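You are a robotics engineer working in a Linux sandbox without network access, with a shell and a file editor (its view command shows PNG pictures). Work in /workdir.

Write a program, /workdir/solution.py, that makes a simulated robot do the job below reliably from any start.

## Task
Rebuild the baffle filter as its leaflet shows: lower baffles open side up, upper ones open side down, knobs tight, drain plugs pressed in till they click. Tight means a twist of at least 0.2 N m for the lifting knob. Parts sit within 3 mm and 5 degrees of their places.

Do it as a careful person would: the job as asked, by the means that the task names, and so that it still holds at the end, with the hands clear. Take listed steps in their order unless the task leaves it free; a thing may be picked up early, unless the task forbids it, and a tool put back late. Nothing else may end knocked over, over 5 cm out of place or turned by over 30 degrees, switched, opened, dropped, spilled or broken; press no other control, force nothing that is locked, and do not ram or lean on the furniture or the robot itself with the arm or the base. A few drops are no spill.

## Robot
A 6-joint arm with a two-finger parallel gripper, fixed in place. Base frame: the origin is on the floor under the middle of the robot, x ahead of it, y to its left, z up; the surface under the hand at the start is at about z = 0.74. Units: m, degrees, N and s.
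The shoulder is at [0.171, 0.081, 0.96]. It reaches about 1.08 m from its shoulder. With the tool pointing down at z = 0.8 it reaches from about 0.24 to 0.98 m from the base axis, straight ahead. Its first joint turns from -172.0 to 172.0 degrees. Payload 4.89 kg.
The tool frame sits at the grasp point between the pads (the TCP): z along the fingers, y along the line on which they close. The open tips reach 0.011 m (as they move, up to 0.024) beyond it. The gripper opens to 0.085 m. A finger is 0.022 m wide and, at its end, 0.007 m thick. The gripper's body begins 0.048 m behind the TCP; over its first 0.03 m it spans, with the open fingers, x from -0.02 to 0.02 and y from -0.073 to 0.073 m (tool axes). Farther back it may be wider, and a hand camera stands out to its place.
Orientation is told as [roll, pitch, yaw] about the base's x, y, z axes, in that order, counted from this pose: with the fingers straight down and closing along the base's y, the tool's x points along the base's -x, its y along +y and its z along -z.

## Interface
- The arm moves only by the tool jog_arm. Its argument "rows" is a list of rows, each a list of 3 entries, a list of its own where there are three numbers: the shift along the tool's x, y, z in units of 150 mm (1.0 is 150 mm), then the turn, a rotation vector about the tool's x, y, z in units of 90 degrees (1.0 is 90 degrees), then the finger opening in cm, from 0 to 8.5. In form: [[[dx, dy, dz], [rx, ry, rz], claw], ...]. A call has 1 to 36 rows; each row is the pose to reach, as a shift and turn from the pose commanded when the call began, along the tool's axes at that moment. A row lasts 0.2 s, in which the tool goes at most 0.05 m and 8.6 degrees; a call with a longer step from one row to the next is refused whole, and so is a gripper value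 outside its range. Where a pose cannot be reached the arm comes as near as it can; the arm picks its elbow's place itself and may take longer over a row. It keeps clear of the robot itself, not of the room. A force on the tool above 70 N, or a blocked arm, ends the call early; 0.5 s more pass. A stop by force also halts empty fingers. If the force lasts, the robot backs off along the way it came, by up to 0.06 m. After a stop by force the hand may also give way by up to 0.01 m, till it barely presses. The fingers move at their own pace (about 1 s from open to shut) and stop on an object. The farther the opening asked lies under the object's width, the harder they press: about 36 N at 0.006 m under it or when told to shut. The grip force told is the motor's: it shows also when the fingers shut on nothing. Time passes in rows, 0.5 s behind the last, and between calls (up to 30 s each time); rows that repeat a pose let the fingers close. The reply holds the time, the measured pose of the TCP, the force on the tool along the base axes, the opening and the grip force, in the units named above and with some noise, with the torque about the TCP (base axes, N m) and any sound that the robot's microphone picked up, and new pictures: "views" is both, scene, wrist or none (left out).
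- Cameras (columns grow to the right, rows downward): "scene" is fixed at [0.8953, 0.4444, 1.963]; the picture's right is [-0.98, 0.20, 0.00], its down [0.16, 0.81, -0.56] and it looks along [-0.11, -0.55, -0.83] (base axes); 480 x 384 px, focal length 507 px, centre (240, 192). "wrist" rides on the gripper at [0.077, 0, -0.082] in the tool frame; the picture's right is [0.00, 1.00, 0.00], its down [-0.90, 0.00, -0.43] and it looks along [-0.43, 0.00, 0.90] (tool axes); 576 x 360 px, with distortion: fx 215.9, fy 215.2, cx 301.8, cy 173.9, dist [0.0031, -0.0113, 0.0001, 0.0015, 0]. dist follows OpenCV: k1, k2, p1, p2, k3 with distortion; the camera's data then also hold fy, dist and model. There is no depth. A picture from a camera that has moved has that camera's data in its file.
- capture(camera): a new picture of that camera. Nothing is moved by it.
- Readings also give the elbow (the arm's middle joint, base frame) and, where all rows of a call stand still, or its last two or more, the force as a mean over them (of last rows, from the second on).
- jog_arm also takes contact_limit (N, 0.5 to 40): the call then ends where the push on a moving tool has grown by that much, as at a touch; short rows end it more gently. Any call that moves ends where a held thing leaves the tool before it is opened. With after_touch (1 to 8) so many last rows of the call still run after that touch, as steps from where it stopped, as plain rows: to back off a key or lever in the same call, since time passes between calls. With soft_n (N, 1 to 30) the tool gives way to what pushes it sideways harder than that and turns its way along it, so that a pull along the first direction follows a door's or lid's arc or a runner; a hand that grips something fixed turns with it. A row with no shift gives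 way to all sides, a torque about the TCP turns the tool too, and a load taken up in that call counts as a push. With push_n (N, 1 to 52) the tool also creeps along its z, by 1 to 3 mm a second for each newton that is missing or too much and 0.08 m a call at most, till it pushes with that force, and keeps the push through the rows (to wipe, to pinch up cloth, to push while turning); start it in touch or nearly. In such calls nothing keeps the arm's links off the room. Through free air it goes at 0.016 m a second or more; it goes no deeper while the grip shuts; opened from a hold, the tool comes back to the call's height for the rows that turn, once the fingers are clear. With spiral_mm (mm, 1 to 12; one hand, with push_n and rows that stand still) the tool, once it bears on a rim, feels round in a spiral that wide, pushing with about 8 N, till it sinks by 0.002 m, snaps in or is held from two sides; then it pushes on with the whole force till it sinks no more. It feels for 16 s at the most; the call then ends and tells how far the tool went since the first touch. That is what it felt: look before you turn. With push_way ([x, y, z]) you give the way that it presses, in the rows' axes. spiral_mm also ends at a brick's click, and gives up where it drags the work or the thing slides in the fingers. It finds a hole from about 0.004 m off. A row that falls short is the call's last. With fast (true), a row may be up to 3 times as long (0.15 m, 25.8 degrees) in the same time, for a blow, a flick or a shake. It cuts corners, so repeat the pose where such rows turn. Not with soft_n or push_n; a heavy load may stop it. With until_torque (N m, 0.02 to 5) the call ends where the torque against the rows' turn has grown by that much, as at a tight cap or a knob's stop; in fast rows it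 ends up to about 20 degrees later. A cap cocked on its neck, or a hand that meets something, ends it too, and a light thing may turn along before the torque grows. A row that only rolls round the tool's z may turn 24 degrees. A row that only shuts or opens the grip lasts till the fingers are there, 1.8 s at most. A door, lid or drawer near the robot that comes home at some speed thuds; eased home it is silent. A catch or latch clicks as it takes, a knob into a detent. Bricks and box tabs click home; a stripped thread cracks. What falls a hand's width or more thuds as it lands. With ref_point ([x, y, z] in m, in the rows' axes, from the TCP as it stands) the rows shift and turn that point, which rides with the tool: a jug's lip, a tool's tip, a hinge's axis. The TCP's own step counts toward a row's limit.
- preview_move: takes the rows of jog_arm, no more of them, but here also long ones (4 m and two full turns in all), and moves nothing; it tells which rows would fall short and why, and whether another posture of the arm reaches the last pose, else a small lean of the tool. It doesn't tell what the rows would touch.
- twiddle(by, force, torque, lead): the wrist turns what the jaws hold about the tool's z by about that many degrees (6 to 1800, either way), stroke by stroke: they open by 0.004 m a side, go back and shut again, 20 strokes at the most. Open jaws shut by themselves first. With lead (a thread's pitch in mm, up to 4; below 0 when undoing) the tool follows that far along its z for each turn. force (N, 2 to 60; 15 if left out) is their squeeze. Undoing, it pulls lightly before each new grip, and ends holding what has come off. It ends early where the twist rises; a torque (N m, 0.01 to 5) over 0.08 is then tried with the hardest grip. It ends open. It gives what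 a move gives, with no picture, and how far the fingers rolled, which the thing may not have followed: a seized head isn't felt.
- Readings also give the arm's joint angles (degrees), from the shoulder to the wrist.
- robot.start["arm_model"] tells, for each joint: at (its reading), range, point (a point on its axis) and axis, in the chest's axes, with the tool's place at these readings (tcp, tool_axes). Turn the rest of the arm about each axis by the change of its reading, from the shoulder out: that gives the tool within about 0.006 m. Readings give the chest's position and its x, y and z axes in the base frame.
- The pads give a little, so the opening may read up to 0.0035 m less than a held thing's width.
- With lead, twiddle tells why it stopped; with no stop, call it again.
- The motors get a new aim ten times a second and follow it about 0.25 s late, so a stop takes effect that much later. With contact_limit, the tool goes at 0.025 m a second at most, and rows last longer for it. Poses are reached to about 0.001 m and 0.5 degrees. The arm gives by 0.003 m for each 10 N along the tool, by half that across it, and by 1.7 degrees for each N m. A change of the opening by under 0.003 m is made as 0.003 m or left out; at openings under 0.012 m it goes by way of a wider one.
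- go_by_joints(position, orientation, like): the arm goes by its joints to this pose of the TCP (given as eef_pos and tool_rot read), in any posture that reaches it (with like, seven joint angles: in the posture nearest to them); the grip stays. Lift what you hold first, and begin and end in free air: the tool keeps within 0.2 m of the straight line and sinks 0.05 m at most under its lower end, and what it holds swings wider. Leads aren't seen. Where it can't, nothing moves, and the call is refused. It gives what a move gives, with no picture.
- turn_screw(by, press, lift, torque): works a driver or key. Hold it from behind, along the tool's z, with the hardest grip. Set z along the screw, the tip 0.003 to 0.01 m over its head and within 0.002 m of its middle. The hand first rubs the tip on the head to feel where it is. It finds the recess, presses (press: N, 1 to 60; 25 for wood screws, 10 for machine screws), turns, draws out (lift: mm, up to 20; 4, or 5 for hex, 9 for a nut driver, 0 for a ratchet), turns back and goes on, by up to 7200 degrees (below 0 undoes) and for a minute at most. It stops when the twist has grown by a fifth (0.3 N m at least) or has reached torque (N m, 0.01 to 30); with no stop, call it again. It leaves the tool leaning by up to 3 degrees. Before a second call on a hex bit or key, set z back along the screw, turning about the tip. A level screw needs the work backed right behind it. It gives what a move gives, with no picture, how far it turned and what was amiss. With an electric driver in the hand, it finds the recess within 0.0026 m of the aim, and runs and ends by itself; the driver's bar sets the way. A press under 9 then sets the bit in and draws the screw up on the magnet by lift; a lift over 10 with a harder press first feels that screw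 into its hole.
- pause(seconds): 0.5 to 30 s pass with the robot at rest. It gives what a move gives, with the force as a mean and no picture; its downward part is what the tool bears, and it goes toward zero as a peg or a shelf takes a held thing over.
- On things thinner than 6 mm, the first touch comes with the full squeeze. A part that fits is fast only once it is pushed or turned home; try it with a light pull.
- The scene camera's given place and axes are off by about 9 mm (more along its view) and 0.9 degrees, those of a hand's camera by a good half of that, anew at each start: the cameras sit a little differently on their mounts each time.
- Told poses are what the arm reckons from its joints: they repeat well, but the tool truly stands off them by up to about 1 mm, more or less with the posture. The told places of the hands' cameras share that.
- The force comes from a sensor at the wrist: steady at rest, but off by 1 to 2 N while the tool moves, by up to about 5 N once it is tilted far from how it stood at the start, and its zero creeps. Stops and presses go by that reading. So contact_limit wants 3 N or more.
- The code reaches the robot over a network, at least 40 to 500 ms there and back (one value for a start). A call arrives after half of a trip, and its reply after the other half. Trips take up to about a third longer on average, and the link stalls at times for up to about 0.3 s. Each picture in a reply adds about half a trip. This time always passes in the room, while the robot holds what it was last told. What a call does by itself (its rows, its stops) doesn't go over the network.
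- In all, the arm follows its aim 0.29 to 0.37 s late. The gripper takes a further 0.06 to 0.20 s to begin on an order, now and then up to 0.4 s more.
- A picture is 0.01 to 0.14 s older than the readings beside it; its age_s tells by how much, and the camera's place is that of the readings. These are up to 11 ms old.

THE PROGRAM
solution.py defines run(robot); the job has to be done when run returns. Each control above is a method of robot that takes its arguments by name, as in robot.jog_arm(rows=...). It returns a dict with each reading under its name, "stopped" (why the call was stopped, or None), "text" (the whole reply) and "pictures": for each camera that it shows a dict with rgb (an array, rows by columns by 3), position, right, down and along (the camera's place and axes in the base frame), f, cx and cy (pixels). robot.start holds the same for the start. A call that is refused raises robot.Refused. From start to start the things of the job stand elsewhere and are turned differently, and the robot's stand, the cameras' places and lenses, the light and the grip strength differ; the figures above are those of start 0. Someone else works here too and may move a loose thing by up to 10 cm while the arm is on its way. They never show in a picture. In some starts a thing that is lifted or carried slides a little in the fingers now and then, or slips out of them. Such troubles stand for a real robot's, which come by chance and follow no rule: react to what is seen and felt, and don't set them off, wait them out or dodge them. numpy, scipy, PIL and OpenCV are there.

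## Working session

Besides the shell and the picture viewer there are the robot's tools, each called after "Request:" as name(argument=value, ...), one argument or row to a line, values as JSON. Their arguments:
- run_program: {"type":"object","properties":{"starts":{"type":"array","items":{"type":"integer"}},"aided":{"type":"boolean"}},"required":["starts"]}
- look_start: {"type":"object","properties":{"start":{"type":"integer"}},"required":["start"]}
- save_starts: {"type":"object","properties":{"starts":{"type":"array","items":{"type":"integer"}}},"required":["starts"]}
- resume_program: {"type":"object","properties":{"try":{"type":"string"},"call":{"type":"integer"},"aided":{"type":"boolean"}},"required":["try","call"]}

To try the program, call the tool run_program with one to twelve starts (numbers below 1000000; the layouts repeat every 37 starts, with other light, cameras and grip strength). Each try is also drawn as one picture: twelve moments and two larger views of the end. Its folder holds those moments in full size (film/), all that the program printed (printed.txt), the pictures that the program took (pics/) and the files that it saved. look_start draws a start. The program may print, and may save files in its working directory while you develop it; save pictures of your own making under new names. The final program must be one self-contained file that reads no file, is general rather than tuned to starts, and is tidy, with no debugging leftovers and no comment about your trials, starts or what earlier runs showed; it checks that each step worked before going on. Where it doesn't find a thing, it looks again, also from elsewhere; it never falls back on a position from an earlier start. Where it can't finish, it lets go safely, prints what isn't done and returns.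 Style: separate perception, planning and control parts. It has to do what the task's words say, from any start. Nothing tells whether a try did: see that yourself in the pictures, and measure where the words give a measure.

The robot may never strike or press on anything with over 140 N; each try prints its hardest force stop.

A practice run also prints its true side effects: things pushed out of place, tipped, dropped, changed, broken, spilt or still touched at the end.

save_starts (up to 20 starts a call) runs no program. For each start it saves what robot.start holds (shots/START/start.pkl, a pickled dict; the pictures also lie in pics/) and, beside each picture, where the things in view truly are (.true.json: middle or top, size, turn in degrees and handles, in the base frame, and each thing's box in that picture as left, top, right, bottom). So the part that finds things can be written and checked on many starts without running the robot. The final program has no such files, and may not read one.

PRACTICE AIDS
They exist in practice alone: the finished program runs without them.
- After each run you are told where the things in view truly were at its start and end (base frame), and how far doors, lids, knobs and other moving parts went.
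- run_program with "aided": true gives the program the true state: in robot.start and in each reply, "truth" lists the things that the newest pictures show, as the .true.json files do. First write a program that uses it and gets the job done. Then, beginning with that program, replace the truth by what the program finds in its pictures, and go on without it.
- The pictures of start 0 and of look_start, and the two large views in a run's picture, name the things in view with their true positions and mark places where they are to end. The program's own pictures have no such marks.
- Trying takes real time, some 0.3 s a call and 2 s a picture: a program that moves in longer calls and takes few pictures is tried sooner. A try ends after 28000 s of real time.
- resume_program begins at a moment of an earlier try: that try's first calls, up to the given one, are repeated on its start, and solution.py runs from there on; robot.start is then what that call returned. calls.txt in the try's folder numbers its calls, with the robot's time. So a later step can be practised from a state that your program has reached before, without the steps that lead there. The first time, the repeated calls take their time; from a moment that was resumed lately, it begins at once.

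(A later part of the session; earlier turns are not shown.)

```bash
cd /workdir; cat src/a_geometry* src/b_view* src/c_bench*
```

```text
"""Rebuilds the baffle filter: lower baffles, upper baffles, keeper bars, knobs, plugs.

The file has five parts:
  Geometry    rigid poses and the shapes of the parts, the bench and the hand
  Perception  finding the bench, the frame and the parts by fitting their edges to pictures
  Planning    reach, clearance, grasps, places to set a part down and ways between them
  Control     the calls to the robot
  Job         the steps of the leaflet, each checked before the next

Lengths are in metres and angles in degrees; shapes are drawn in millimetres.
A pose is a 4 x 4 matrix in the base frame unless its name says otherwise.
"""
from collections import Counter, defaultdict, namedtuple
from contextlib import suppress
from copy import copy
from dataclasses import dataclass, replace
from functools import cached_property, lru_cache, partial
from itertools import product

import cv2
import numpy as np
from scipy.optimize import linprog
from scipy.spatial import ConvexHull
from scipy.spatial.transform import Rotation

# =====================================================================================
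# Geometry
# =====================================================================================

MM = 0.001
UP = np.array([0.0, 0.0, 1.0])
FINGERS_DOWN = np.diag([-1.0, 1.0, -1.0, 1.0])


def make_pose(position=(0, 0, 0), axes=np.eye(3)):
    """A pose, or a stack of poses, from positions and axes."""
    position, axes = np.asarray(position, float), np.asarray(axes, float)
    pose = np.zeros(np.broadcast_shapes(position.shape[:-1], axes.shape[:-2]) + (4, 4))
    pose[..., :3, :3], pose[..., :3, 3], pose[..., 3, 3] = axes, position, 1
    return pose


def shift(x=0.0, y=0.0, z=0.0):
    return make_pose(np.stack(np.broadcast_arrays(x, y, z), -1))


def spin(axis, degrees):
    vector = np.multiply.outer(degrees, np.eye(3)["xyz".index(axis)])
    return make_pose(axes=Rotation.from_rotvec(vector, degrees=True).as_matrix())


def inverse(pose):
    return np.linalg.inv(pose)


def carry(pose, points):
    """Points given in a pose's own axes, told in the axes that the pose is given in."""
    return np.asarray(points) @ pose[:3, :3].T + pose[:3, 3]


def unit(vectors):
    return vectors / np.maximum(np.linalg.norm(vectors, axis=-1, keepdims=True), 1e-12)


def dot(a, b):
    return (a * b).sum(-1)


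def angle_between(a, b):
    return np.degrees(np.arccos(np.clip(dot(unit(a), unit(b)), -1, 1)))


def distance(a, b):
    return np.linalg.norm(a[..., :3, 3] - b[..., :3, 3], axis=-1)


def turn_between(a, b):
    cosine = (np.einsum("...ij,...ij", a[..., :3, :3], b[..., :3, :3]) - 1) / 2
    return np.degrees(np.arccos(np.clip(cosine, -1, 1)))


def heading(pose):
    """The direction of a pose's x axis about the vertical."""
    return np.degrees(np.arctan2(pose[1, 0], pose[0, 0]))


def tool_pose(reading):
    axes = Rotation.from_euler("xyz", reading["tool_rot"], degrees=True).as_matrix()
    return make_pose(reading["eef_pos"], axes) @ FINGERS_DOWN


def nudged(pose, step):
    """The pose shifted by step[:3] and turned about its origin by step[3:] (radians)."""
    return make_pose(pose[:3, 3] + step[:3], Rotation.from_rotvec(step[3:]).as_matrix() @ pose[:3, :3])


def raised(pose, height):
    return shift(z=height) @ pose


def step_between(start, goal):
    """The step that nudges one pose into another."""
    turn = Rotation.from_matrix(goal[:3, :3] @ start[:3, :3].T).as_rotvec()
    return np.r_[goal[:3, 3] - start[:3, 3], turn]


def aligning(a, b):
    """The least rotation that brings direction a onto direction b."""
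    return Rotation.from_rotvec(unit(np.cross(a, b)) * angle_between(a, b), degrees=True).as_matrix()


def level_grid(xs, ys):
    """Points that span a level rectangle."""
    return np.array([(x, y, 0) for x in np.linspace(*xs, 11) for y in np.linspace(*ys, 11)])


def box(x0, x1, y0, y1, z0, z1):
    return np.array(list(product((x0, x1), (y0, y1), (z0, z1))), float)


def turned(profile, x=0.0, y=0.0, sides=20):
    """Corners of a body turned about an upright axis, from its (radius, height) profile."""
    angles = np.arange(sides) * 2 * np.pi / sides
    return np.array([(x + r * np.cos(a), y + r * np.sin(a), z) for r, z in profile for a in angles])


def with_twins(solids):
    """The solids and their copies, half a turn about z."""
    return [np.array(solid, float) * sign for solid in solids for sign in ((1, 1, 1), (-1, -1, 1))]


class Shape:
    """A union of convex solids, with sample points along the edges that a camera can see.

    Holes are drawn as solids too; they show their rim and hide nothing.
    """

    def __init__(self, solids, holes=(), spacing=1.5):
        pieces = [self._sample(np.asarray(corners) * MM, spacing * MM) for corners in (*solids, *holes)]
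        bodies = pieces[:len(solids)]
        self.corners = [np.asarray(corners) * MM for corners in solids]
        self.outlines = [np.vstack([corners, edges[:, 0]]) for corners, (_, edges) in zip(self.corners, bodies)]
        self.planes = np.vstack([planes for planes, _ in bodies]).astype(np.float32)
        self.first_planes = np.cumsum([0] + [len(planes) for planes, _ in bodies[:-1]])
        edges = [edges[~self._flush(edges)] for _, edges in bodies]
        for _, rim in pieces[len(solids):]:
            edges.append(rim[(np.abs(rim[:, 2:, 2]) > 0.99).any(1)])
        self.points, self.tangents, self.normals_a, self.normals_b = np.vstack(edges).transpose(1, 0, 2)
        self.creased = dot(self.normals_a, self.normals_b) < 0.85
        self.size = np.ptp(np.vstack(self.corners), axis=0)

    @staticmethod
    def _sample(corners, spacing):
        """The faces of a convex solid, and (point, tangent, normal, normal) along its edges."""
        hull = ConvexHull(corners)
        face = (hull.equations[:, :3] @ hull.equations[:, :3].T > 0.9995).argmax(1)
        samples = []
        for i, neighbours in enumerate(hull.neighbors):
            for opposite, j in enumerate(neighbours):
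                if j > i and face[i] != face[j]:
                    a, b = corners[np.delete(hull.simplices[i], opposite)]
                    count = max(1, round((np.linalg.norm(b - a) / spacing) ** 0.7))
                    rest = (unit(b - a), hull.equations[i, :3], hull.equations[j, :3])
                    samples += [(a + (b - a) * (k + 0.5) / count, *rest) for k in range(count)]
        return hull.equations[np.unique(face)], np.array(samples)

    def _flush(self, edges):
        """Which edge samples lie where two solids run smoothly into each other."""
        points, _, a, b = edges.transpose(1, 0, 2)
        flush = np.zeros(len(points), bool)
        for normal, other in ((a, b), (b, a)):
            outward = unit(other - normal * dot(normal, other)[:, None]) * 0.2 * MM
            above = points + normal * 0.05 * MM
            flush |= self.contains(above - outward) & ~self.contains(above + outward)
        return flush

    def apart(self, a, b):
        """How far the shape's points lie from themselves in two poses, at the most."""
        return np.linalg.norm(carry(a, self.points) - carry(b, self.points), axis=1).max()

    def contains(self, points):
        heights = points @ self.planes[:, :3].T + self.planes[:, 3]
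        return (np.maximum.reduceat(heights, self.first_planes, axis=1) < 0).any(1)

    def hides(self, points, eye):
        """Which points this shape hides from the eye; both are in the shape's own axes."""
        normals, offsets = self.planes[:, :3].T, self.planes[:, 3] + 0.03 * MM
        near = (points + unit(eye - points) * 0.3 * MM).astype(np.float32) @ normals + offsets
        fall = near - (eye.astype(np.float32) @ normals + offsets)
        crossing = near / np.where(np.abs(fall) < 1e-9, 1e-9, fall)
        enters = np.maximum.reduceat(np.where(fall > -1e-9, crossing, 0), self.first_planes, axis=1)
        leaves = np.minimum.reduceat(np.where(fall > -1e-9, 1, crossing), self.first_planes, axis=1)
        return (np.maximum(enters, 0) < np.minimum(leaves, 1)).any(1)

    def visible(self, eye):
        """Indices of the edge samples that show as outlines or creases from the eye."""
        a, b = (dot(eye - self.points, normals) > 0 for normals in (self.normals_a, self.normals_b))
        index = np.flatnonzero((a != b) | (self.creased & a))
        return index[~self.hides(self.points[index], eye)]


def frame_shape():
    """The frame: x along it, y across it, z up from its underside."""
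    solids = [
        [(x, y, z) for x in (-164, 164) for y, z in ((86, 0), (102, 0), (102, 28), (88, 28), (86, 24))],
        box(-130.6, 130.6, 66, 86, 0, 6),
        [(x, y, z) for y in (-86, 86) for x, z in ((130.6, 0), (135, 0), (135, 22), (132.6, 22), (130.6, 16.5))],
        box(160.6, 164, -86, 86, 0, 22),
        box(135, 160.6, -86, 86, 0, 3),
        turned([(9.15, 3), (9.15, 22)], x=147.4),
        turned([(2.95, 28), (2.95, 50)], y=94, sides=10),
    ]
    for x in (-110, 110):
        solids.append(turned([(2.9, 28), (2.9, 40), (1.9, 42)], x, 94, sides=10))
    for x in range(-92, 93, 46):
        post, tab = ((7.15, 6), (7.15, 20), (5.15, 26)), ((2.7, 26), (1.3, 32))
        for start, profile in ((72, post), (79, tab)):
            solids.append([(x + side * w, y, z) for side in (-1, 1) for y in (start, 86) for w, z in profile])
    return Shape(with_twins(solids), with_twins([turned([(5.45, 19), (5.45, 22)], x=147.4)]), spacing=2.5)


FRAME = frame_shape()

# The bench: x toward the leaflet, y to the left, z up from the middle of the mat's top.
MAT_SIZE = np.array([359, 878]) * MM
MAT_THICKNESS = 10 * MM
TABLE_HEIGHT = 0.74
TABLE_FRONT, BACK_WALL, RIGHT_WALL, TABLE_LEFT = -0.44, 0.374, -0.62, 0.60
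TABLE_MIDDLE = np.array([TABLE_FRONT + BACK_WALL, RIGHT_WALL + TABLE_LEFT]) / 2
TABLE_SIZE = np.array([BACK_WALL - TABLE_FRONT, TABLE_LEFT - RIGHT_WALL])
MAT = Shape([box(-179.5, 179.5, -439, 439, -10, 0)])
HOLDERS = Shape([turned([(2.5, 0), (2.5, 9)], 148.5, y, sides=8) for y in (-226, -276)]
                + [turned([(7.5, 0), (7.5, 12)], 148.5, y, sides=12) for y in (-336, -386)])
LEAFLET_FOOT, LEAFLET_SIDE, LEAFLET_SLOPE = 0.192, 0.213, 1.83
LEAFLET = Shape([[(x, y, z) for y in (-215, 215) for x, z in ((192, -10), (335, 260), (374, 260), (374, -10))]], spacing=9)

Kind = namedtuple("Kind", "name count colour round shape")

# Each part has its origin where it is held, and z up as it finally sits; a baffle opens toward z.
BAFFLE = Kind("baffle", 11, "pale", False, Shape(
    with_twins([box(-85, 85, 13.7, 15, -7, 7), box(-85, 85, 3.25, 13.7, -7, -5.7)])
    + [box(-77, 77, -3.25, 3.25, -7, -5.7)]))
BAR = Kind("keeper bar", 2, "dull", False, Shape(
    [box(-128, 128, -14.8, 14.8, -5.4, 5.4)],
    [turned([(3.65, 2), (3.65, 5.4)], x, 7.7, sides=16) for x in (-110, 0, 110)]))
KNOB = Kind("knob", 2, "dark", True, Shape(
    [turned([(11, -8.5), (13.7, -6), (13.7, 6), (11, 9)]), turned([(6.3, -18), (6.3, -8.5)])],
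    [turned([(3.4, -18), (3.4, -15)], sides=16)]))
PLUG = Kind("drain plug", 2, "red", True, Shape(
    [turned([(7.9, -6.1), (7.9, 6.1)]), turned([(2.9, -15.2), (4.2, -13), (4.2, -6.1)])]))


@dataclass(eq=False)
class Thing:
    """Something with a shape at a pose. A loose part also keeps the views that it was measured in."""
    shape: Shape
    pose: np.ndarray
    kind: Kind = None
    views: tuple = ()

    @property
    def position(self):
        return self.pose[:3, 3]

    def hides(self, points, eye):
        into = inverse(self.pose)
        return self.shape.hides(carry(into, points), carry(into, eye))


FULLY_OPEN = 85 * MM


def tip_depth(opening):
    """How far the fingertips stand out beyond the TCP at this opening."""
    return np.sqrt(0.0575 ** 2 - (opening / 2 - 0.0057) ** 2) - 0.033


def finger_solids(opening):
    """Pads and linkages of both fingers in the tool's axes (mm)."""
    face, tip = opening / 2 / MM, tip_depth(opening) / MM
    swing = np.arcsin(0.037 / 0.0575) - np.arcsin((opening / 2 - 0.0057) / 0.0575)
    knuckle = np.array([30.6 + 31.5 * np.cos(swing), -87.3 + 31.5 * np.sin(swing)])

    def slab(half_width, outline):
        return [(x, y, z) for x in (-half_width, half_width) for y, z in outline]

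    return with_twins([
        box(-11, 11, face, face + 7.5, tip - 37.5, tip),
        slab(11, [(face + 7.5, tip - 16), (face + 13, tip - 22), (face + 15, tip - 40), (face, tip - 40)]),
        slab(14, [(face + 2, tip - 39), (face + 28, tip - 45), (knuckle[0] + 8, knuckle[1] + 3),
                  (knuckle[0] + 6, knuckle[1] - 8), (25, -90)]),
        slab(19.5, [(face + 1, tip - 43), (face + 12, tip - 39), (20, -80), (7, -76)]),
    ])


PALM = [turned([(34, -62), (41, -92), (41, -185)], sides=16)]
KNUCKLES = [box(-20, 20, -22, 22, -90, -48)]
HAND_CAMERA = [box(56, 108, -24, 24, -118, -68), box(35, 70, -10, 10, -128, -95)]
HAND_BLOCK = [box(-66, -35, -20, 20, -132, -84)]


@lru_cache(maxsize=None)
def hand_shape(opening_mm):
    return Shape(finger_solids(opening_mm * MM) + PALM, spacing=6)


# =====================================================================================
# Perception
# =====================================================================================

MAT_WARMTH, WOOD_WARMTH = -0.66, 0.52    # log(red / blue) of mat and table; the parts are near 0


def told_camera(picture):
    left, _, right = np.linalg.svd(np.stack([picture[axis] for axis in ("right", "down", "along")], 1))
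    return make_pose(picture["position"], left @ right)


class View:
    """A picture with the pose of its camera. A wrist view also knows the hand in front of the lens."""

    def __init__(self, picture, camera, hand=None):
        self.rgb, self.camera, self.hand = picture["rgb"], camera, hand
        self.focal = np.array([picture["f"], picture.get("fy", picture["f"])])
        self.centre = np.array([picture["cx"], picture["cy"]]) - 0.5
        self.distortion = np.array(picture.get("dist", np.zeros(5)), float)
        self.hand_margin, self.taken = 4, np.zeros(self.rgb.shape[:2], np.float32)

    @property
    def eye(self):
        return self.camera[:3, 3]

    def move_camera(self, camera, hand_margin=4):
        self.camera, self.hand_margin = camera, hand_margin
        self.__dict__.pop("clear", None)

    def project(self, points):
        """Pixels of points in the base frame; what the lens cannot see lands far outside."""
        local = (points - self.eye) @ self.camera[:3, :3]
        depth = np.maximum(local[..., 2], 1e-4)
        x, y = local[..., 0] / depth, local[..., 1] / depth
        k1, k2, p1, p2, k3 = self.distortion
        r2 = x * x + y * y
        inner = np.minimum(r2, 3.5)
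        gain = 1 + inner * (k1 + inner * (k2 + inner * k3))
        u = x * gain + 2 * p1 * x * y * inner / np.maximum(r2, 1e-12) + p2 * (inner + 2 * np.minimum(x * x, 3.5))
        v = y * gain + 2 * p2 * x * y * inner / np.maximum(r2, 1e-12) + p1 * (inner + 2 * np.minimum(y * y, 3.5))
        return np.clip(np.stack([u, v], -1) * self.focal + self.centre, -5000, 5000)
< truncated lines 349-424 >
...     return np.clip((0.7 - np.abs(self.warmth)) / 0.35, 0, 1)

    @cached_property
    def red(self):
        """How surely each pixel is red (0 to 1)."""
        red, green, blue = self.logs.transpose(2, 0, 1)
        return np.clip((red - green - np.abs(green - blue) - 0.15) / 0.3, 0, 1)

    @cached_property
    def contrast(self):
        """How much brighter each pixel is than the mat or table around it (log)."""
        light, ground = self.logs.mean(2), (1 - self.grey) * self.clear + 1e-4
        return light - cv2.blur(light * ground, (61, 61)) / cv2.blur(ground, (61, 61))

    @cached_property
    def solid_grey(self):
        """Grey without the thin seam between mat and table."""
        return cv2.morphologyEx(self.grey, cv2.MORPH_OPEN, np.ones((5, 5), np.uint8))

    @cached_property
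    def pale(self):
        return self.solid_grey * np.clip((self.contrast + 0.45) / 0.25, 0, 1)

    def darker_than(self, contrast):
        """How surely each pixel is a grey under this contrast, or too dark to have a colour."""
        grey = self.solid_grey * np.clip((contrast - self.contrast) / 0.25, 0, 1)
        return np.maximum(grey, np.clip((-self.contrast - 0.25) / 0.6, 0, 1)) * (1 - self.red)

    @cached_property
    def dull(self):
        return self.darker_than(0.85)

    @cached_property
    def dark(self):
        return self.darker_than(0.5)


# Edge samples of a shape (own axes) with the picture edges found next to them.
Matches = namedtuple("Matches", "points pixels normals strength")

# What is known of a pose beforehand: spreads of shift and turn along the given axes.
Prior = namedtuple("Prior", "pose axes shift turn")


def edges_in_sight(view, shape, pose, blockers):
    """The edge samples that the view shows (own axes), their pixels and their directions in the picture."""
    index = shape.visible(carry(inverse(pose), view.eye))
    points = carry(pose, shape.points[index])
    pixels = view.project(points)
    along = view.project(points + shape.tangents[index] @ pose[:3, :3].T * 0.1 * MM) - pixels
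    free = view.sample(view.taken, pixels[None])[0] < 0.5 if len(pixels) else True
    keep = np.flatnonzero(view.shows(pixels) & free & (np.linalg.norm(along, axis=1) > 0.01))
    for thing in blockers if len(keep) else ():
        keep = keep[~thing.hides(points[keep], view.eye)]
    return shape.points[index[keep]], pixels[keep], unit(along[keep])


def edge_scores(view, shape, pose, poses, blockers=(), groups=None):
    """For each of the poses near `pose`, how much picture edge lies under the shape's edges (0 to 1).

    `groups` sorts edge samples into groups that are to count alike.
    """
    points, _, along = edges_in_sight(view, shape, pose, blockers)
    if not len(points):
        return np.zeros(len(poses))
    every = len(points) // 400 + 1
    points, (x, y) = points[::every], along[::every].T
    pixels = view.project(points @ poses[:, :3, :3].transpose(0, 2, 1) + poses[:, None, :3, 3])
    across = np.sqrt(np.abs(dot(view.sample(view.slopes, pixels), np.stack([y * y, -x * y, x * x], -1))))
    members = [np.ones(len(points))] if groups is None else groups(points)
    return np.mean([across / (across + 3) @ group / (group.sum() + 2) for group in members], axis=0)


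def slide(view, shape, pose, span, stride, yaws=(0,), blockers=()):
    """The pose, shifted and turned in the level plane, that has the most picture edges under its own."""
    steps = np.arange(-(span // stride), span // stride + 1) * stride
    poses = np.array([nudged(pose, np.array([0, 0, 0, 0, 0, yaw])) for yaw in np.radians(yaws)])
    poses = (shift(steps[:, None], steps).reshape(-1, 1, 4, 4) @ poses).reshape(-1, 4, 4)
    scores = edge_scores(view, shape, pose, poses, blockers)
    return poses[scores.argmax()] if scores.any() else pose


def match_edges(view, shape, pose, reach, blockers=()):
    """For each edge sample in sight, the most likely picture edge within reach (pixels) across it."""
    points, pixels, along = edges_in_sight(view, shape, pose, blockers)
    normals = along[:, ::-1] * (-1, 1)
    if not len(points):
        return Matches(points, pixels, normals, np.zeros(0))
    offsets = np.arange(-reach - 1, reach + 1.01, 0.5)
    across = pixels[:, None] + offsets[:, None] * normals[:, None]
    profile = sum(view.sample(view.smooth, across + side * along[:, None]) for side in (-1, 0, 1)) / 3
    slope = np.linalg.norm(profile[:, 2:] - profile[:, :-2], axis=2) / view.grain
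    offsets, inner = offsets[2:-2], slope[:, 1:-1]
    peaks = (inner >= slope[:, :-2]) & (inner > slope[:, 2:])
    merit = peaks * np.sqrt(inner) * np.exp(-(offsets / reach) ** 2)
    best, rows = merit.argmax(1), np.arange(len(points))
    before, peak, after = (slope[rows, best + k] for k in range(3))
    found = offsets[best] + 0.25 * np.clip((before - after) / np.minimum(before - 2 * peak + after, -1e-6), -1, 1)
    strength = np.clip((peak - 1.3) / 2, 0, 1) * (merit.max(1) > 0)
    return Matches(points, pixels + normals * found[:, None], normals, strength)


def edge_misses(view, matches, pose):
    """How far (pixels) each sample lies off its edge, and how that changes as the sample shifts."""
    points = carry(pose, matches.points)
    misses = dot(view.project(points) - matches.pixels, matches.normals)
    local = (points - view.eye) @ view.camera[:3, :3]
    pull = matches.normals * view.focal / local[:, 2:]
    slopes = np.c_[pull, -dot(pull, local[:, :2]) / local[:, 2]] @ view.camera[:3, :3].T
    return points, misses, slopes


def robust_weights(matches, misses, reach):
    return matches.strength / (1 + (3 * misses / reach) ** 2)


def prior_information(prior):
    axes = np.kron(np.eye(2), prior.axes)
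    return axes @ np.diag(np.r_[np.array(prior.shift) * MM, np.radians(prior.turn)] ** -2.0) @ axes.T


def fit_pose(shape, views, prior, reaches=(4, 2.5, 1.5), blockers=(), start=None):
    """The pose that lays the shape's edges onto the pictures' edges."""
    pose, information = prior.pose if start is None else start, prior_information(prior)
    for reach in reaches:
        found = [(view, match_edges(view, shape, pose, reach, blockers)) for view in views]
        for _ in range(3):
            normal, pull = information.copy(), information @ step_between(pose, prior.pose)
            for view, matches in found:
                points, misses, slopes = edge_misses(view, matches, pose)
                rows = np.c_[slopes, np.cross(points - pose[:3, 3], slopes)]
                weighted = rows.T * robust_weights(matches, misses, reach)
                normal, pull = normal + weighted @ rows, pull - weighted @ misses
            pose = nudged(pose, np.linalg.solve(normal, pull))
    return pose


def edge_support(view, shape, pose, blockers=()):
    """The edge samples in sight (own axes) and how well a picture edge bears each one out (0 to 1)."""
    matches = match_edges(view, shape, pose, 2, blockers)
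    misses = edge_misses(view, matches, pose)[1]
    return matches.points, matches.strength * np.exp(-(misses / 1.1) ** 2)


class TopView:
    """A view redrawn as a map of one level plane."""

    def __init__(self, view, centre, half_size, cell):
        self.view, self.centre, self.cell = view, centre, cell
        x, y = (np.arange(-half, half, cell) for half in half_size)
        self.local = np.stack(np.broadcast_arrays(x[None], y[:, None], 0.0), -1)
        self.points = carry(centre, self.local)
        self.pixels = view.project(self.points)
        self.seen = self.draw(view.clear) > 0.99

    def draw(self, image):
        return self.view.sample(image.astype(np.float32), self.pixels)

    def rectangle(self, size, yaw, radius):
        """A rectangle about the middle of a square stamp."""
        offsets = np.arange(-radius, radius + 1) * self.cell
        cos, sin = np.cos(np.radians(yaw)), np.sin(np.radians(yaw))
        along, across = offsets * cos + offsets[:, None] * sin, offsets[:, None] * cos - offsets * sin
        inside = np.minimum(size[0] / 2 - np.abs(along), size[1] / 2 - np.abs(across))
        return np.clip(inside / self.cell + 0.5, 0, 1).astype(np.float32)

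    def search(self, evidence, layers, yaws):
        """Best score and yaw, cell by cell, of a stamp made of nested (size, weight) rectangles.

        Each weight is spread over the part of its rectangle that the one before leaves free.
        """
        radius = int(np.hypot(*layers[-1][0]) / 2 / self.cell) + 1
        best, best_yaw = np.full(evidence.shape, -np.inf), np.zeros(evidence.shape)
        for yaw in yaws:
            stamp, inner = 0, 0
            for size, weight in layers:
                outer = self.rectangle(size, yaw, radius)
                stamp, inner = stamp + (outer - inner) * weight / (outer - inner).sum(), outer
            score = cv2.filter2D(evidence.astype(np.float32), -1, stamp, borderType=cv2.BORDER_CONSTANT)
            best_yaw[score > best] = yaw
            best = np.maximum(best, score)
        return best, best_yaw

    def best_pose(self, scores, yaws):
        cell = np.unravel_index(scores.argmax(), scores.shape)
        return self.centre @ shift(*self.local[cell]) @ spin("z", yaws[cell])

    def best_poses(self, scores, yaws, spacing, count, least):
        """So many of the best poses that score at least so much and lie this far apart along their own axes."""
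        poses = []
        while len(poses) < count and scores.max() > least:
            poses.append(self.best_pose(scores, yaws))
            scores = scores * (np.abs(carry(inverse(poses[-1]), self.points)[..., :2]) > spacing).any(2)
        return poses


LEVEL = np.eye(3)


def level_prior(pose, height=0.05):
    """The prior for something that lies flat at a known height, anywhere near."""
    return Prior(pose, LEVEL, (50, 50, height), (0.01, 0.01, 10))


def mean_support(views, shape, pose, blockers=()):
    support = np.concatenate([edge_support(view, shape, pose, blockers)[1] for view in views])
    return support.mean() if len(support) >= 12 else 0.0


def best_of(fits):
    """The best of some (score, pose) pairs."""
    return max(fits, key=lambda fit: fit[0])


def twin_nearest(pose, like):
    return pose if pose[:3, 0] @ like[:3, 0] > 0 else pose @ spin("z", 180)


def find_bench(views, near, half_size, yaws):
    """The bench's pose from the blue mat, or None; its x points away from the robot."""
    maps = [TopView(view, near, half_size, 6 * MM) for view in views]
    blue = np.clip(sum(top.draw(-top.view.warmth) * top.seen for top in maps), -1, 1)
    scores, best_yaws = maps[0].search(blue, [(MAT_SIZE, 1), (MAT_SIZE + 0.07, -1)], yaws)
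    if scores.max() < 0.5:
        return None
    bench = maps[0].best_pose(scores, best_yaws)
    bench = fit_pose(MAT, views, level_prior(bench), (10, 6, 4, 2.5, 1.5))
    return bench if bench[:3, 0] @ bench[:3, 3] > 0 else bench @ spin("z", 180)


def find_frame(view, bench, shape=FRAME, like=None, blockers=()):
    """The frame's pose from its grey ring, or None.

    `like` is its earlier pose. At the first sighting there is none, and the pose takes up the camera's error.
    """
    top = TopView(view, bench @ shift(z=14 * MM), (0.36, 0.42), 3 * MM)
    layers = [((0.250, 0.125), -0.3), ((0.328, 0.204), 1), ((0.362, 0.238), -0.7)]
    scores, yaws = top.search((top.draw(view.grey) - 0.4) * top.seen, layers, range(0, 180, 3))
    rough = top.best_pose(scores, yaws) @ shift(z=-14 * MM)
    rough = rough if like is None else twin_nearest(rough, like)
    fits = []
    for nearer in (-0.05, -0.025, 0, 0.025, 0.05) if like is None else (0,):
        pose = shift(*(view.eye - rough[:3, 3]) * nearer) @ rough
        pose = slide(view, shape, pose, 18 * MM, 2 * MM, (-3, -1.5, 0, 1.5, 3), blockers)
        prior = Prior(pose, LEVEL, (50, 50, 10), (1, 1, 10)) if like is None else level_prior(pose)
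        pose = fit_pose(shape, [view], prior, (4, 3, 2, 1.5), blockers)
        fits.append((mean_support([view], shape, pose, blockers), pose))
    support, pose = best_of(fits)
    return pose if support > 0.48 else None


class WristCamera:
    """Turns replies into views, and measures how the camera really sits on the hand."""

    def __init__(self, start):
        self.told_mount = inverse(tool_pose(start)) @ told_camera(start["pictures"]["wrist"])
        self.mount, self.calibrated = self.told_mount, False
        self.lens = View(start["pictures"]["wrist"], self.told_mount, Thing(hand_shape(FULLY_OPEN / MM), np.eye(4)))

    def view(self, reply):
        picture = reply["pictures"]["wrist"]
        tool = make_pose(reply["eef_pos"], (told_camera(picture) @ inverse(self.told_mount))[:3, :3])
        hand = Thing(hand_shape(round(reply["gripper_width"] / MM)), tool)
        view = View(picture, tool @ self.mount, hand)
        view.hand_margin = 2 if self.calibrated else 20
        return view

    def calibrate(self, views, sightings):
        """Fit the mount and the frame's pose to views of the frame; sightings are its poses view by view."""
        first = sightings[0]
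        twins = [twin_nearest(pose, first) for pose in sightings]
        frame = shift(first[0, 3], first[1, 3], TABLE_HEIGHT + MAT_THICKNESS) @ spin("z", heading(first))
        priors = (level_prior(frame, height=0.3), Prior(self.told_mount, LEVEL, (8, 8, 8), (0.7, 0.7, 0.7)))
        information = np.zeros((12, 12))
        information[:6, :6], information[6:, 6:] = map(prior_information, priors)
        found = [match_edges(view, FRAME, pose, 1.5) for view, pose in zip(views, twins)]
        alone = [mean_support([view], FRAME, pose) for view, pose in zip(views, twins)]
        for reach in (60, 20, 6, 2.5, 1.5, 1.5):
            if reach < 3:
                found = [match_edges(view, FRAME, frame, reach) for view in views]
            for _ in range(2):
                normal = information.copy()
                pull = information @ np.r_[step_between(frame, priors[0].pose), step_between(self.mount, self.told_mount)]
                for view, matches in zip(views, found):
                    points, misses, slopes = edge_misses(view, matches, frame)
                    tool_axes = view.hand.pose[:3, :3]
                    rows = np.c_[slopes, np.cross(points - frame[:3, 3], slopes),
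                                 -slopes @ tool_axes, -np.cross(points - view.eye, slopes) @ tool_axes]
                    weighted = rows.T * robust_weights(matches, misses, reach)
                    normal, pull = normal + weighted @ rows, pull - weighted @ misses
                step = np.linalg.solve(normal, pull)
                frame, self.mount = nudged(frame, step[:6]), nudged(self.mount, step[6:])
                for view in views:
                    view.move_camera(view.hand.pose @ self.mount)
        self.calibrated = all(mean_support([view], FRAME, frame) > best - 0.07 for view, best in zip(views, alone))
        return frame if self.calibrated else None
```

```bash
cd /workdir; cat src/d_parts*
```

```text
def settled(ground, shape, pose):
    """The pose lowered and tipped on the ground till its middle sinks no further."""
    for limit in (0.3, 0.2, 0.05):
        arms = shape.points @ pose[:3, :3].T
        arms = arms[arms[:, 2] < np.percentile(arms[:, 2], 60)]
        gaps = arms[:, 2] + pose[2, 3] - ground.height_under(arms + pose[:3, 3])
        lifts = np.c_[np.ones(len(arms)), arms[:, 1], -arms[:, 0]]
        rise, *tip = linprog([1, 0, 0], -lifts, gaps, bounds=[(None, None), (-limit, limit), (-limit, limit)]).x
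        pose = nudged(pose, np.array([0, 0, rise, *tip, 0]))
        if np.abs(tip).max() < 0.01:
            break
    return pose


def ways_to_lie(kind, yaw):
    """The orientations in which a part can rest on a level top."""
    if kind.round:
        lying = [spin("z", turn) @ spin("y", tilt) for turn in range(0, 360, 24) for tilt in (90, 72, 108)]
        return [np.eye(4), spin("x", 180), *lying]
    if kind is BAR:
        return [spin("z", yaw), spin("z", yaw + 180)]
    return [spin("z", yaw) @ spin("x", roll) for roll in (0, 180, 90, -90)]


def distinct(poses):
    kept = []
    for pose in poses:
        if all(abs(pose[2, 3] - other[2, 3]) > 1.5 * MM or turn_between(pose, other) > 4 for other in kept):
            kept.append(pose)
    return kept


# How well a picture bears a part out: a score, the share of its edges found and the share of its colour.
Likeness = namedtuple("Likeness", "score edges colour")


def in_sight(view, part):
    """The share of a part that lies inside the picture and clear of the hand."""
    return view.shows(view.project(carry(part.pose, part.shape.points))).mean()


def sharpness(view, part):
    """Pixels for each millimetre of level ground at the part."""
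    ray = view.eye - part.position
    return view.focal[0] * MM * ray[2] / dot(ray, ray)


def hollowness(view, baffle):
    """From -1 for a baffle whose top is shaded evenly from side to side, as its back is, to 1 for a trough."""
    x, y = np.meshgrid(np.linspace(-0.07, 0.07, 36), np.linspace(-0.01, 0.01, 21), indexing="ij")
    top = np.sign(baffle.pose[2, 2]) * baffle.shape.size[2] / 2
    pixels = view.project(carry(baffle.pose, np.dstack([x, y, np.full_like(x, top)])))
    pixels = pixels[view.shows(pixels.reshape(-1, 2)).reshape(x.shape).all(1)]
    light = view.sample(view.rgb.astype(np.float32), pixels).mean(2) if len(pixels) else np.zeros((0, 1))
    light = light[np.median(light, axis=1) < 235]
    if len(light) < 8:
        return 0.0
    profile = np.median(np.log(light + 6), axis=0)
    unevenness = np.std(profile - np.polyval(np.polyfit(y[0], profile, 1), y[0]))
    return np.clip(np.log2(unevenness / 0.009 + 1e-6), -1, 1)


def coloured_area(view, part):
    """Where a picture should have the part's own colour; the sides of long parts mirror the ground."""
    if part.kind.round:
        return view.silhouette([part])
    corners = carry(part.pose, box(-0.5, 0.5, -0.5, 0.5, -0.5, 0.5) * part.shape.size)
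    upward = part.pose[:3, 1 + np.abs(part.pose[2, 1:3]).argmax()]
    return view.cover([corners[(corners - part.position) @ upward * upward[2] > 0]]) & view.silhouette([part])


def spread_out(view, points):
    """Weights by which points that fall on one spot of the picture count only once."""
    _, cell, crowd = np.unique(np.floor(view.project(points) / 2) @ (1, 4096), return_inverse=True, return_counts=True)
    return 1 / crowd[cell]


def likeness(view, part, blockers=()):
    points, support = edge_support(view, part.shape, part.pose, blockers)
    inside = coloured_area(view, part) & (view.clear > 0)
    if len(points) < 8 or not inside.any():
        return Likeness(0, 0, 0)
    colour = getattr(view, part.kind.colour)[inside]
    score = (support - 0.35) @ spread_out(view, carry(part.pose, points)) + 0.15 * (colour - 0.5).sum()
    if part.kind is BAFFLE:
        upward = part.pose[2, 2]
        score += 25 * hollowness(view, part) * np.sign(upward) if abs(upward) > 0.5 else -25
    return Likeness(score, support.mean(), colour.mean())


def plausible(like):
    return like.edges > 0.45 and like.colour > 0.55 or like.edges > 0.37 and like.colour > 0.85


def resting_prior(kind, pose, uneven):
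    if kind.round:
        axis = pose[:3, 2]
        at_rest = axis * (UP if abs(axis[2]) > 0.7 else 1 - UP)
        if uneven or angle_between(axis, at_rest) > 11:
            return Prior(pose, LEVEL, (10, 10, 0.6), (5, 5, 30))
        return Prior(make_pose(pose[:3, 3], aligning(axis, at_rest) @ pose[:3, :3]), LEVEL, (10, 10, 0.6), (0.8, 0.8, 30))
    if uneven:
        return Prior(pose, pose[:3, :3], (20, 20, 0.5), (1, 0.4, 10))
    return Prior(pose, LEVEL, (20, 20, 0.1), (0.05, 0.05, 10))


def identify(kind, views, spot, ground, blockers, earlier=()):
    """The part, resting as it best fits the views, that the first of them shows at a spot or in an earlier pose."""
    view, shape = views[0], kind.shape
    ray = spot[:3, 3] - view.eye
    heights = ground.height_under(carry(spot, shape.points * ((2, 2, 1) if kind.round else (1.1, 1.5, 1))))
    low, high = heights.min(), min(heights.max(), ground.bench[2, 3] + 0.045)
    uneven = high - low > 2 * MM

    def on_level(way, level):
        heights = shape.points @ way[2, :3]
        shown = 0 if kind.round else heights.max()
        along = (level - heights.min() + shown - view.eye[2]) / ray[2]
        return make_pose(view.eye + ray * along - UP * shown, way[:3, :3])

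    def slid(pose):
        return slide(view, shape, pose, 5 * MM, MM, (0,) if kind.round else (-2, 0, 2))

    def best(poses, count, views):
        def score(pose):
            return sum(likeness(each, Thing(shape, pose, kind), blockers).score for each in views)
        return sorted(poses, key=score)[-count:]

    guesses = best([slid(on_level(way, (low + high) / 2)) for way in ways_to_lie(kind, heading(spot))], 5, views)
    if not kind.round:
        guesses.append(slid(best([guesses[-1] @ shift(x * MM) for x in range(-64, 65, 8)], 1, views)[0]))
    if uneven:
        nudges = [shift(x * 3 * MM, y * 3 * MM) for x, y in ((1, 0), (-1, 0), (0, 1), (0, -1))]
        levels = [shift(*ray * (level - (low + high) / 2) / ray[2])
                  for level in np.linspace(low, high, 2 + int((high - low) / 0.015))]
        tipped = [settled(ground, shape, nudge @ level @ guess) for guess, level, nudge in product(guesses, levels, nudges)]
        balanced = [] if kind.round else [levels[-1] @ guess for guess in guesses]
        guesses = best([slid(pose) for pose in distinct(tipped + balanced)], 8, views)

    def fitted(pose):
        return fit_pose(shape, views, resting_prior(kind, pose, uneven), (3, 2, 1.5), blockers)

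    fits = best(map(fitted, [*guesses, *earlier]), 1, views)
    if kind is BAFFLE:
        fits += [fitted(start) for pose in (fits[0], fits[0] @ spin("x", 180)) for start in (pose, slid(pose))]
    pose = best(fits, 1, views)[0]
    if kind.round:
        pose = fitted(pose)
    elif uneven and shape.apart(pose, resting := settled(ground, shape, pose)) < 2.5 * MM:
        pose = fit_pose(shape, views, resting_prior(kind, resting, False), (2, 1.5), blockers)
    return Thing(shape, pose, kind, tuple(views))


def spots_of(kind, view, bench, explained):
    """Level poses at which the picture has a patch of the part's colour and size, the best first."""
    height, cell = (9 * MM, 2 * MM) if kind.round else (12 * MM, 3 * MM)
    top = TopView(view, bench @ shift(*TABLE_MIDDLE, height), TABLE_SIZE / 2 - 8 * MM, cell)
    open_ground = top.seen & (top.draw(explained) < 0.5) & (np.linalg.norm(top.points - view.eye, axis=2) < 0.55)
    evidence = (top.draw(getattr(view, kind.colour)) - 0.3) * open_ground
    size = kind.shape.size[:2]
    if kind.round:
        scores, yaws = top.search(evidence, [(size * 0.8, 1), (size * 1.5, 0), (size * 2.2, -0.8)], [0])
    else:
        scores, yaws = top.search(evidence, [(size, 1), (size + 0.02, -0.5)], range(0, 180, 4))
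    return top.best_poses(scores, yaws, size * 0.8, kind.count + 2, 0.45)


def strays_of(kind, view, bench, near):
    """Level poses near a point at which the picture has the part's outline, or a plug's colour, on any ground."""
    middle = carry(inverse(bench), near)
    strength = np.sqrt(view.slopes[..., 0] + view.slopes[..., 2])
    image = view.red - 0.3 if kind is PLUG else (strength / (strength + 4) - 0.3) * (1 - view.taken)
    size, spots = kind.shape.size[:2], []
    layers, turns = [(size - 7 * MM, -0.5), (size + 4 * MM, 1), (size + 14 * MM, -0.3)], range(0, 180, 2)
    if kind.round:
        layers, turns = [(size * 1.1, 1), (size * 1.8, -0.5)], [0]
    for height in (16 * MM, 38 * MM):
        top = TopView(view, bench @ shift(*middle[:2], height), (0.26, 0.26), 1.5 * MM)
        scores, yaws = top.search(top.draw(image) * top.seen, layers, turns)
        spots += top.best_poses(scores, yaws, size * 0.3, 3, 0.03)
    return spots


def shows_through(view, part, things):
    """How well the view bears out the edges of other things that the part would hide if it were there (0 to 1)."""
    inside = cv2.erode(view.silhouette([part]).astype(np.float32), np.ones((3, 3), np.uint8))
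    hidden = [np.zeros(6)]
    for thing in things:
        points, support = edge_support(view, thing.shape, thing.pose, [other for other in things if other is not thing])
        if len(points):
            points = carry(thing.pose, points)
            hidden.append(support[part.hides(points, view.eye) & (view.sample(inside, view.project(points)[None])[0] > 0.5)])
    return np.concatenate(hidden).mean()


def stretches(kind, points):
    """Edge samples in groups: those at either end of a long part, and the rest."""
    ends = np.sign(points[:, 0]) * (np.abs(points[:, 0]) > kind.shape.size[0] / 2 - 9 * MM) * (not kind.round)
    return [ends == side for side in ((0,) if kind.round else (-1, 0, 1))]


def held_support(view, kind, pose):
    """How well a view bears out a part in the jaws: its edges, each end as much as the middle, and its colour."""
    points, support = edge_support(view, kind.shape, pose)
    groups = [group * spread_out(view, carry(pose, points)) for group in stretches(kind, points)]
    colour = getattr(view, kind.colour)[view.silhouette([Thing(kind.shape, pose)]) & (view.clear > 0)]
    edges = np.mean([(support @ group + 2) / (group.sum() + 5) for group in groups])
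    return edges * (0.5 + colour.sum() / (2 * colour.size + 1))


def measure_held(view, kind, held):
    """The pose of the part in the jaws, in the tool's axes, when it was last at `held`; and its edge support.

    The pads let it slide and pivot only in their own plane. One picture does not tell how far away a small
    part is, so that is left as it was.
    """
    tool, shape = view.hand.pose, kind.shape
    pads = tool @ shift(z=0.02)
    if kind.round:
        x, _, z = held[:3, 3] - carry(inverse(tool), view.eye)
        pads = tool @ shift(*held[:3, 3]) @ spin("y", np.degrees(np.arctan2(x, z)))

    def best(pose, xs=(0,), zs=(0,), pitches=(0,)):
        x, z, pitch = np.array(list(product(xs, zs, pitches))).T
        poses = pads @ shift(x * MM, 0, z * MM) @ spin("y", pitch) @ inverse(pads) @ pose
        return poses[edge_scores(view, shape, pose, poses, groups=partial(stretches, kind)).argmax()]

    def fitted(start, doubt):
        prior = Prior(start, pads[:3, :3], (1, 0.3, 0.05 if kind.round else 0.5), (0.5, 1.5, 0.3))
        pose = fit_pose(shape, [view], prior, (2.5, 1.5, 1.5))
        return held_support(view, kind, pose) - doubt, pose

    if kind.round:
        fits = [fitted(tool @ held, 0)]
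        fits += [fitted(best(tool @ held, np.arange(-9, 9.1, 0.5), pitches=[pitch]), 0.04 + abs(pitch) / 250)
                 for pitch in range(-25, 26, 5)]
    else:
        fits = [fitted(tool @ held @ spin("x", roll), abs(roll) / 400) for roll in range(-10, 11, 5)]
        start = best_of(fits)[1]
        fits += [fitted(best(start, range(-10, 11), range(-2, 10), np.arange(-1.5, 2) + pitch), 0.03 + abs(pitch) / 300)
                 for pitch in range(-12, 13, 4)]
        for middle in range(-90, 91, 20) if best_of(fits)[0] < 0.5 else ():
            far = pads @ shift(middle * MM) @ inverse(pads) @ fits[2][1]
            fits.append(fitted(best(far, range(-10, 11), pitches=range(-6, 7)), 0.1))
    pose = best_of(fits)[1]
    return nudged(held, step_between(held, inverse(tool) @ pose) * (1, 0, 1, 0, 1, 0)), held_support(view, kind, pose)


def well_measured(part):
    """A round part or a tilted one needs two views from different sides."""
    tilt = angle_between(part.pose[:3, 2], UP)
    level = not part.kind.round and abs(tilt - 90 * round(tilt / 90)) < 1.5
    sights = np.array([view.eye for view in part.views] or [UP]) - part.position
    return level or angle_between(sights, sights[0]).max() > 15


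class Stock:
    """What is known of the bench: the frame, the seats that are filled and the parts that lie loose."""

    def __init__(self, bench, frame):
        self.bench, self.frame = bench, Thing(FRAME, frame)
        self.loose, self.filled, self.stray = [], [], None

    @property
    def assembly(self):
        """The frame and the parts that are in it."""
        return [self.frame] + [Thing(seat.kind.shape, self.frame.pose @ seat.poses[0]) for seat in self.filled]

    def terrain(self, without=None):
        others = [part for part in self.loose if part is not without]
        return Terrain(self.bench, [Thing(HOLDERS, self.bench), *self.assembly, *others])

    def holds(self, seat):
        return any(seat is other for other in self.filled)

    def count(self, kind):
        return sum(each.kind is kind for each in self.loose + self.filled)

    def suited(self, seat):
        """The loose parts that can fill a seat; a baffle has to lie the right way up for it."""
        upward = seat.poses[0, 2, 2]
        return [part for part in self.loose if part.kind is seat.kind and (part.kind.round or part.pose[2, 2] * upward > 0.5)]

    def track_frame(self, view, held=()):
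        """Fit the frame anew where it was last seen. Tells whether it is still there."""
        blockers = [*self.assembly[1:], *held]
        fits = []
        for start in (self.frame.pose, slide(view, FRAME, self.frame.pose, 6 * MM, 1.5 * MM, (-1, 0, 1), blockers)):
            prior = Prior(self.frame.pose, LEVEL, (2, 2, 0.2), (0.05, 0.05, 0.5))
            pose = fit_pose(FRAME, [view], prior, (3, 2, 1.5), blockers, start)
            fits.append((mean_support([view], FRAME, pose, blockers) - 0.03 * len(fits), pose))
        support, pose = best_of(fits)
        if support > 0.4:
            self.frame.pose = shift(pose[0, 3], pose[1, 3], self.frame.pose[2, 3]) @ spin("z", heading(pose))
        return support > 0.4

    def refind_frame(self, view, held=()):
        """Look for the frame, with what is in it, all over the mat. Tells whether it was found."""
        into_frame = inverse(self.frame.pose)
        whole = Shape([carry(into_frame @ thing.pose, corners) / MM for thing in self.assembly
                       for corners in thing.shape.corners], spacing=2.5)
        pose = find_frame(view, self.bench, whole, self.frame.pose, held)
        if pose is not None:
            self.frame.pose = pose
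        return pose is not None

    def shows_seated(self, views, seat, height=0):
        """Whether the views show a part in this seat, or standing this much above it."""
        kind, blockers = seat.kind, [thing for thing, other in zip(self.assembly, [None, *self.filled]) if other is not seat]
        place = raised(self.frame.pose @ seat.poses[0], height)
        pose = fit_pose(kind.shape, views, Prior(place, LEVEL, (0.7, 0.7, 2), (2, 2, 1)), (4, 3, 2, 1.5), blockers)
        part = Thing(kind.shape, pose, kind)
        like, hidden = likeness(views[0], part, blockers), shows_through(views[0], part, blockers)
        coloured = like.colour > 0.5 or kind in (BAR, KNOB)    # these may glare
        in_place = kind.shape.apart(pose, place) < max(4.5 * MM, seat.play)
        return coloured and in_place and like.edges > max(0.47, hidden + seat.lead)

    def shows_filled(self, views, seat):
        """Whether the views show a part in this seat, fast or not yet."""
        return any(self.shows_seated(views, seat, height) for height in sorted({seat.rest, 0}, reverse=True))

    def may_be_caught(self, part):
        """Whether a part has strayed or lies against one of the mat's holders."""
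        gaps = carry(part.pose, part.shape.points)[:, None] - carry(self.bench, HOLDERS.points[::5])
        return part is self.stray or np.linalg.norm(gaps, axis=2).min() < 8 * MM

    def beside(self, part):
        """What a part may lie on or behind: the assembly and, if it has strayed, the other loose parts."""
        return self.assembly + [other for other in self.loose if part is self.stray and other is not part]

    def measure(self, part, view):
        """Fit a loose part anew where it was last seen. Tells whether it is still there."""
        top, blockers = 0 if part.kind.round else part.shape.size[2] / 2, self.beside(part)
        spot, ground = make_pose(part.position + UP * top) @ spin("z", heading(part.pose)), Terrain(self.bench, blockers)
        view = view.without(blockers) if part is self.stray else view
        fits = [identify(part.kind, views, spot, ground, blockers, [part.pose]) for views in ([view], [view, *part.views[:3]])]
        alone, joint = (likeness(view, fit, blockers) for fit in fits)
        fit, like = (fits[1], joint) if joint.edges > alone.edges - 0.15 else (fits[0], alone)
        if plausible(like):
            part.pose, part.views = fit.pose, fit.views
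        return plausible(like)

    def update(self, view, target=None):
        """Take in a view: check the parts that it should show, measure the target, add parts that are new."""
        blockers = self.assembly
        for part in list(self.loose):
            sharper = sharpness(view, part) / max((sharpness(earlier, part) for earlier in part.views), default=0.1)
            due = in_sight(view, part) > 0.8 and sharper > 0.6 and (
                sharper > 1.15 or not plausible(likeness(view, part, blockers)))
            if (due or part is target) and not self.measure(part, view):
                self.loose.remove(part)
        explained = view.silhouette([Thing(LEAFLET, self.bench), *blockers, *self.loose], 1)
        ground = Terrain(self.bench, blockers)
        for rivals in ((BAR, BAFFLE), (KNOB,), (PLUG,)):
            parts = [identify(kind, [view], spot, ground, blockers)
                     for kind in rivals for spot in spots_of(kind, view, self.bench, explained)]
            likes = {part: likeness(view, part, blockers) for part in parts}
            for part in sorted(parts, key=likes.get, reverse=True):
                outline = view.silhouette([part], 1)
                if plausible(likes[part]) and explained[outline].mean() < 0.45:
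                    explained = explained | outline
                    if in_sight(view, part) > (0.9 if part.kind.round else 0.65) and sharpness(view, part) > 0.35:
                        self.loose.append(part)

    def find_stray(self, kind, view, near):
        """Look for a part that lies on the frame or on other parts, by the edges that nothing known accounts for."""
        known = self.assembly + self.loose
        ground, rest = Terrain(self.bench, known), view.without([*known, Thing(MAT, self.bench)])
        rest.taken[view.silhouette([Thing(LEAFLET, self.bench)], 1)] = 1
        parts = [identify(kind, [rest], spot, ground, known) for spot in strays_of(kind, rest, self.bench, near)]
        likes = {part: likeness(rest, part, known) for part in parts if in_sight(view, part) > 0.65}
        parts = [part for part, like in likes.items() if like.edges > 0.45 and like.colour > 0.5
                 and all(distance(part.pose, thing.pose) > 5 * MM for thing in known[1:])
                 and shows_through(view, part, known) < 0.35]
        if parts:
            self.stray = max(parts, key=lambda part: likes[part].score)
            self.loose.append(self.stray)
```

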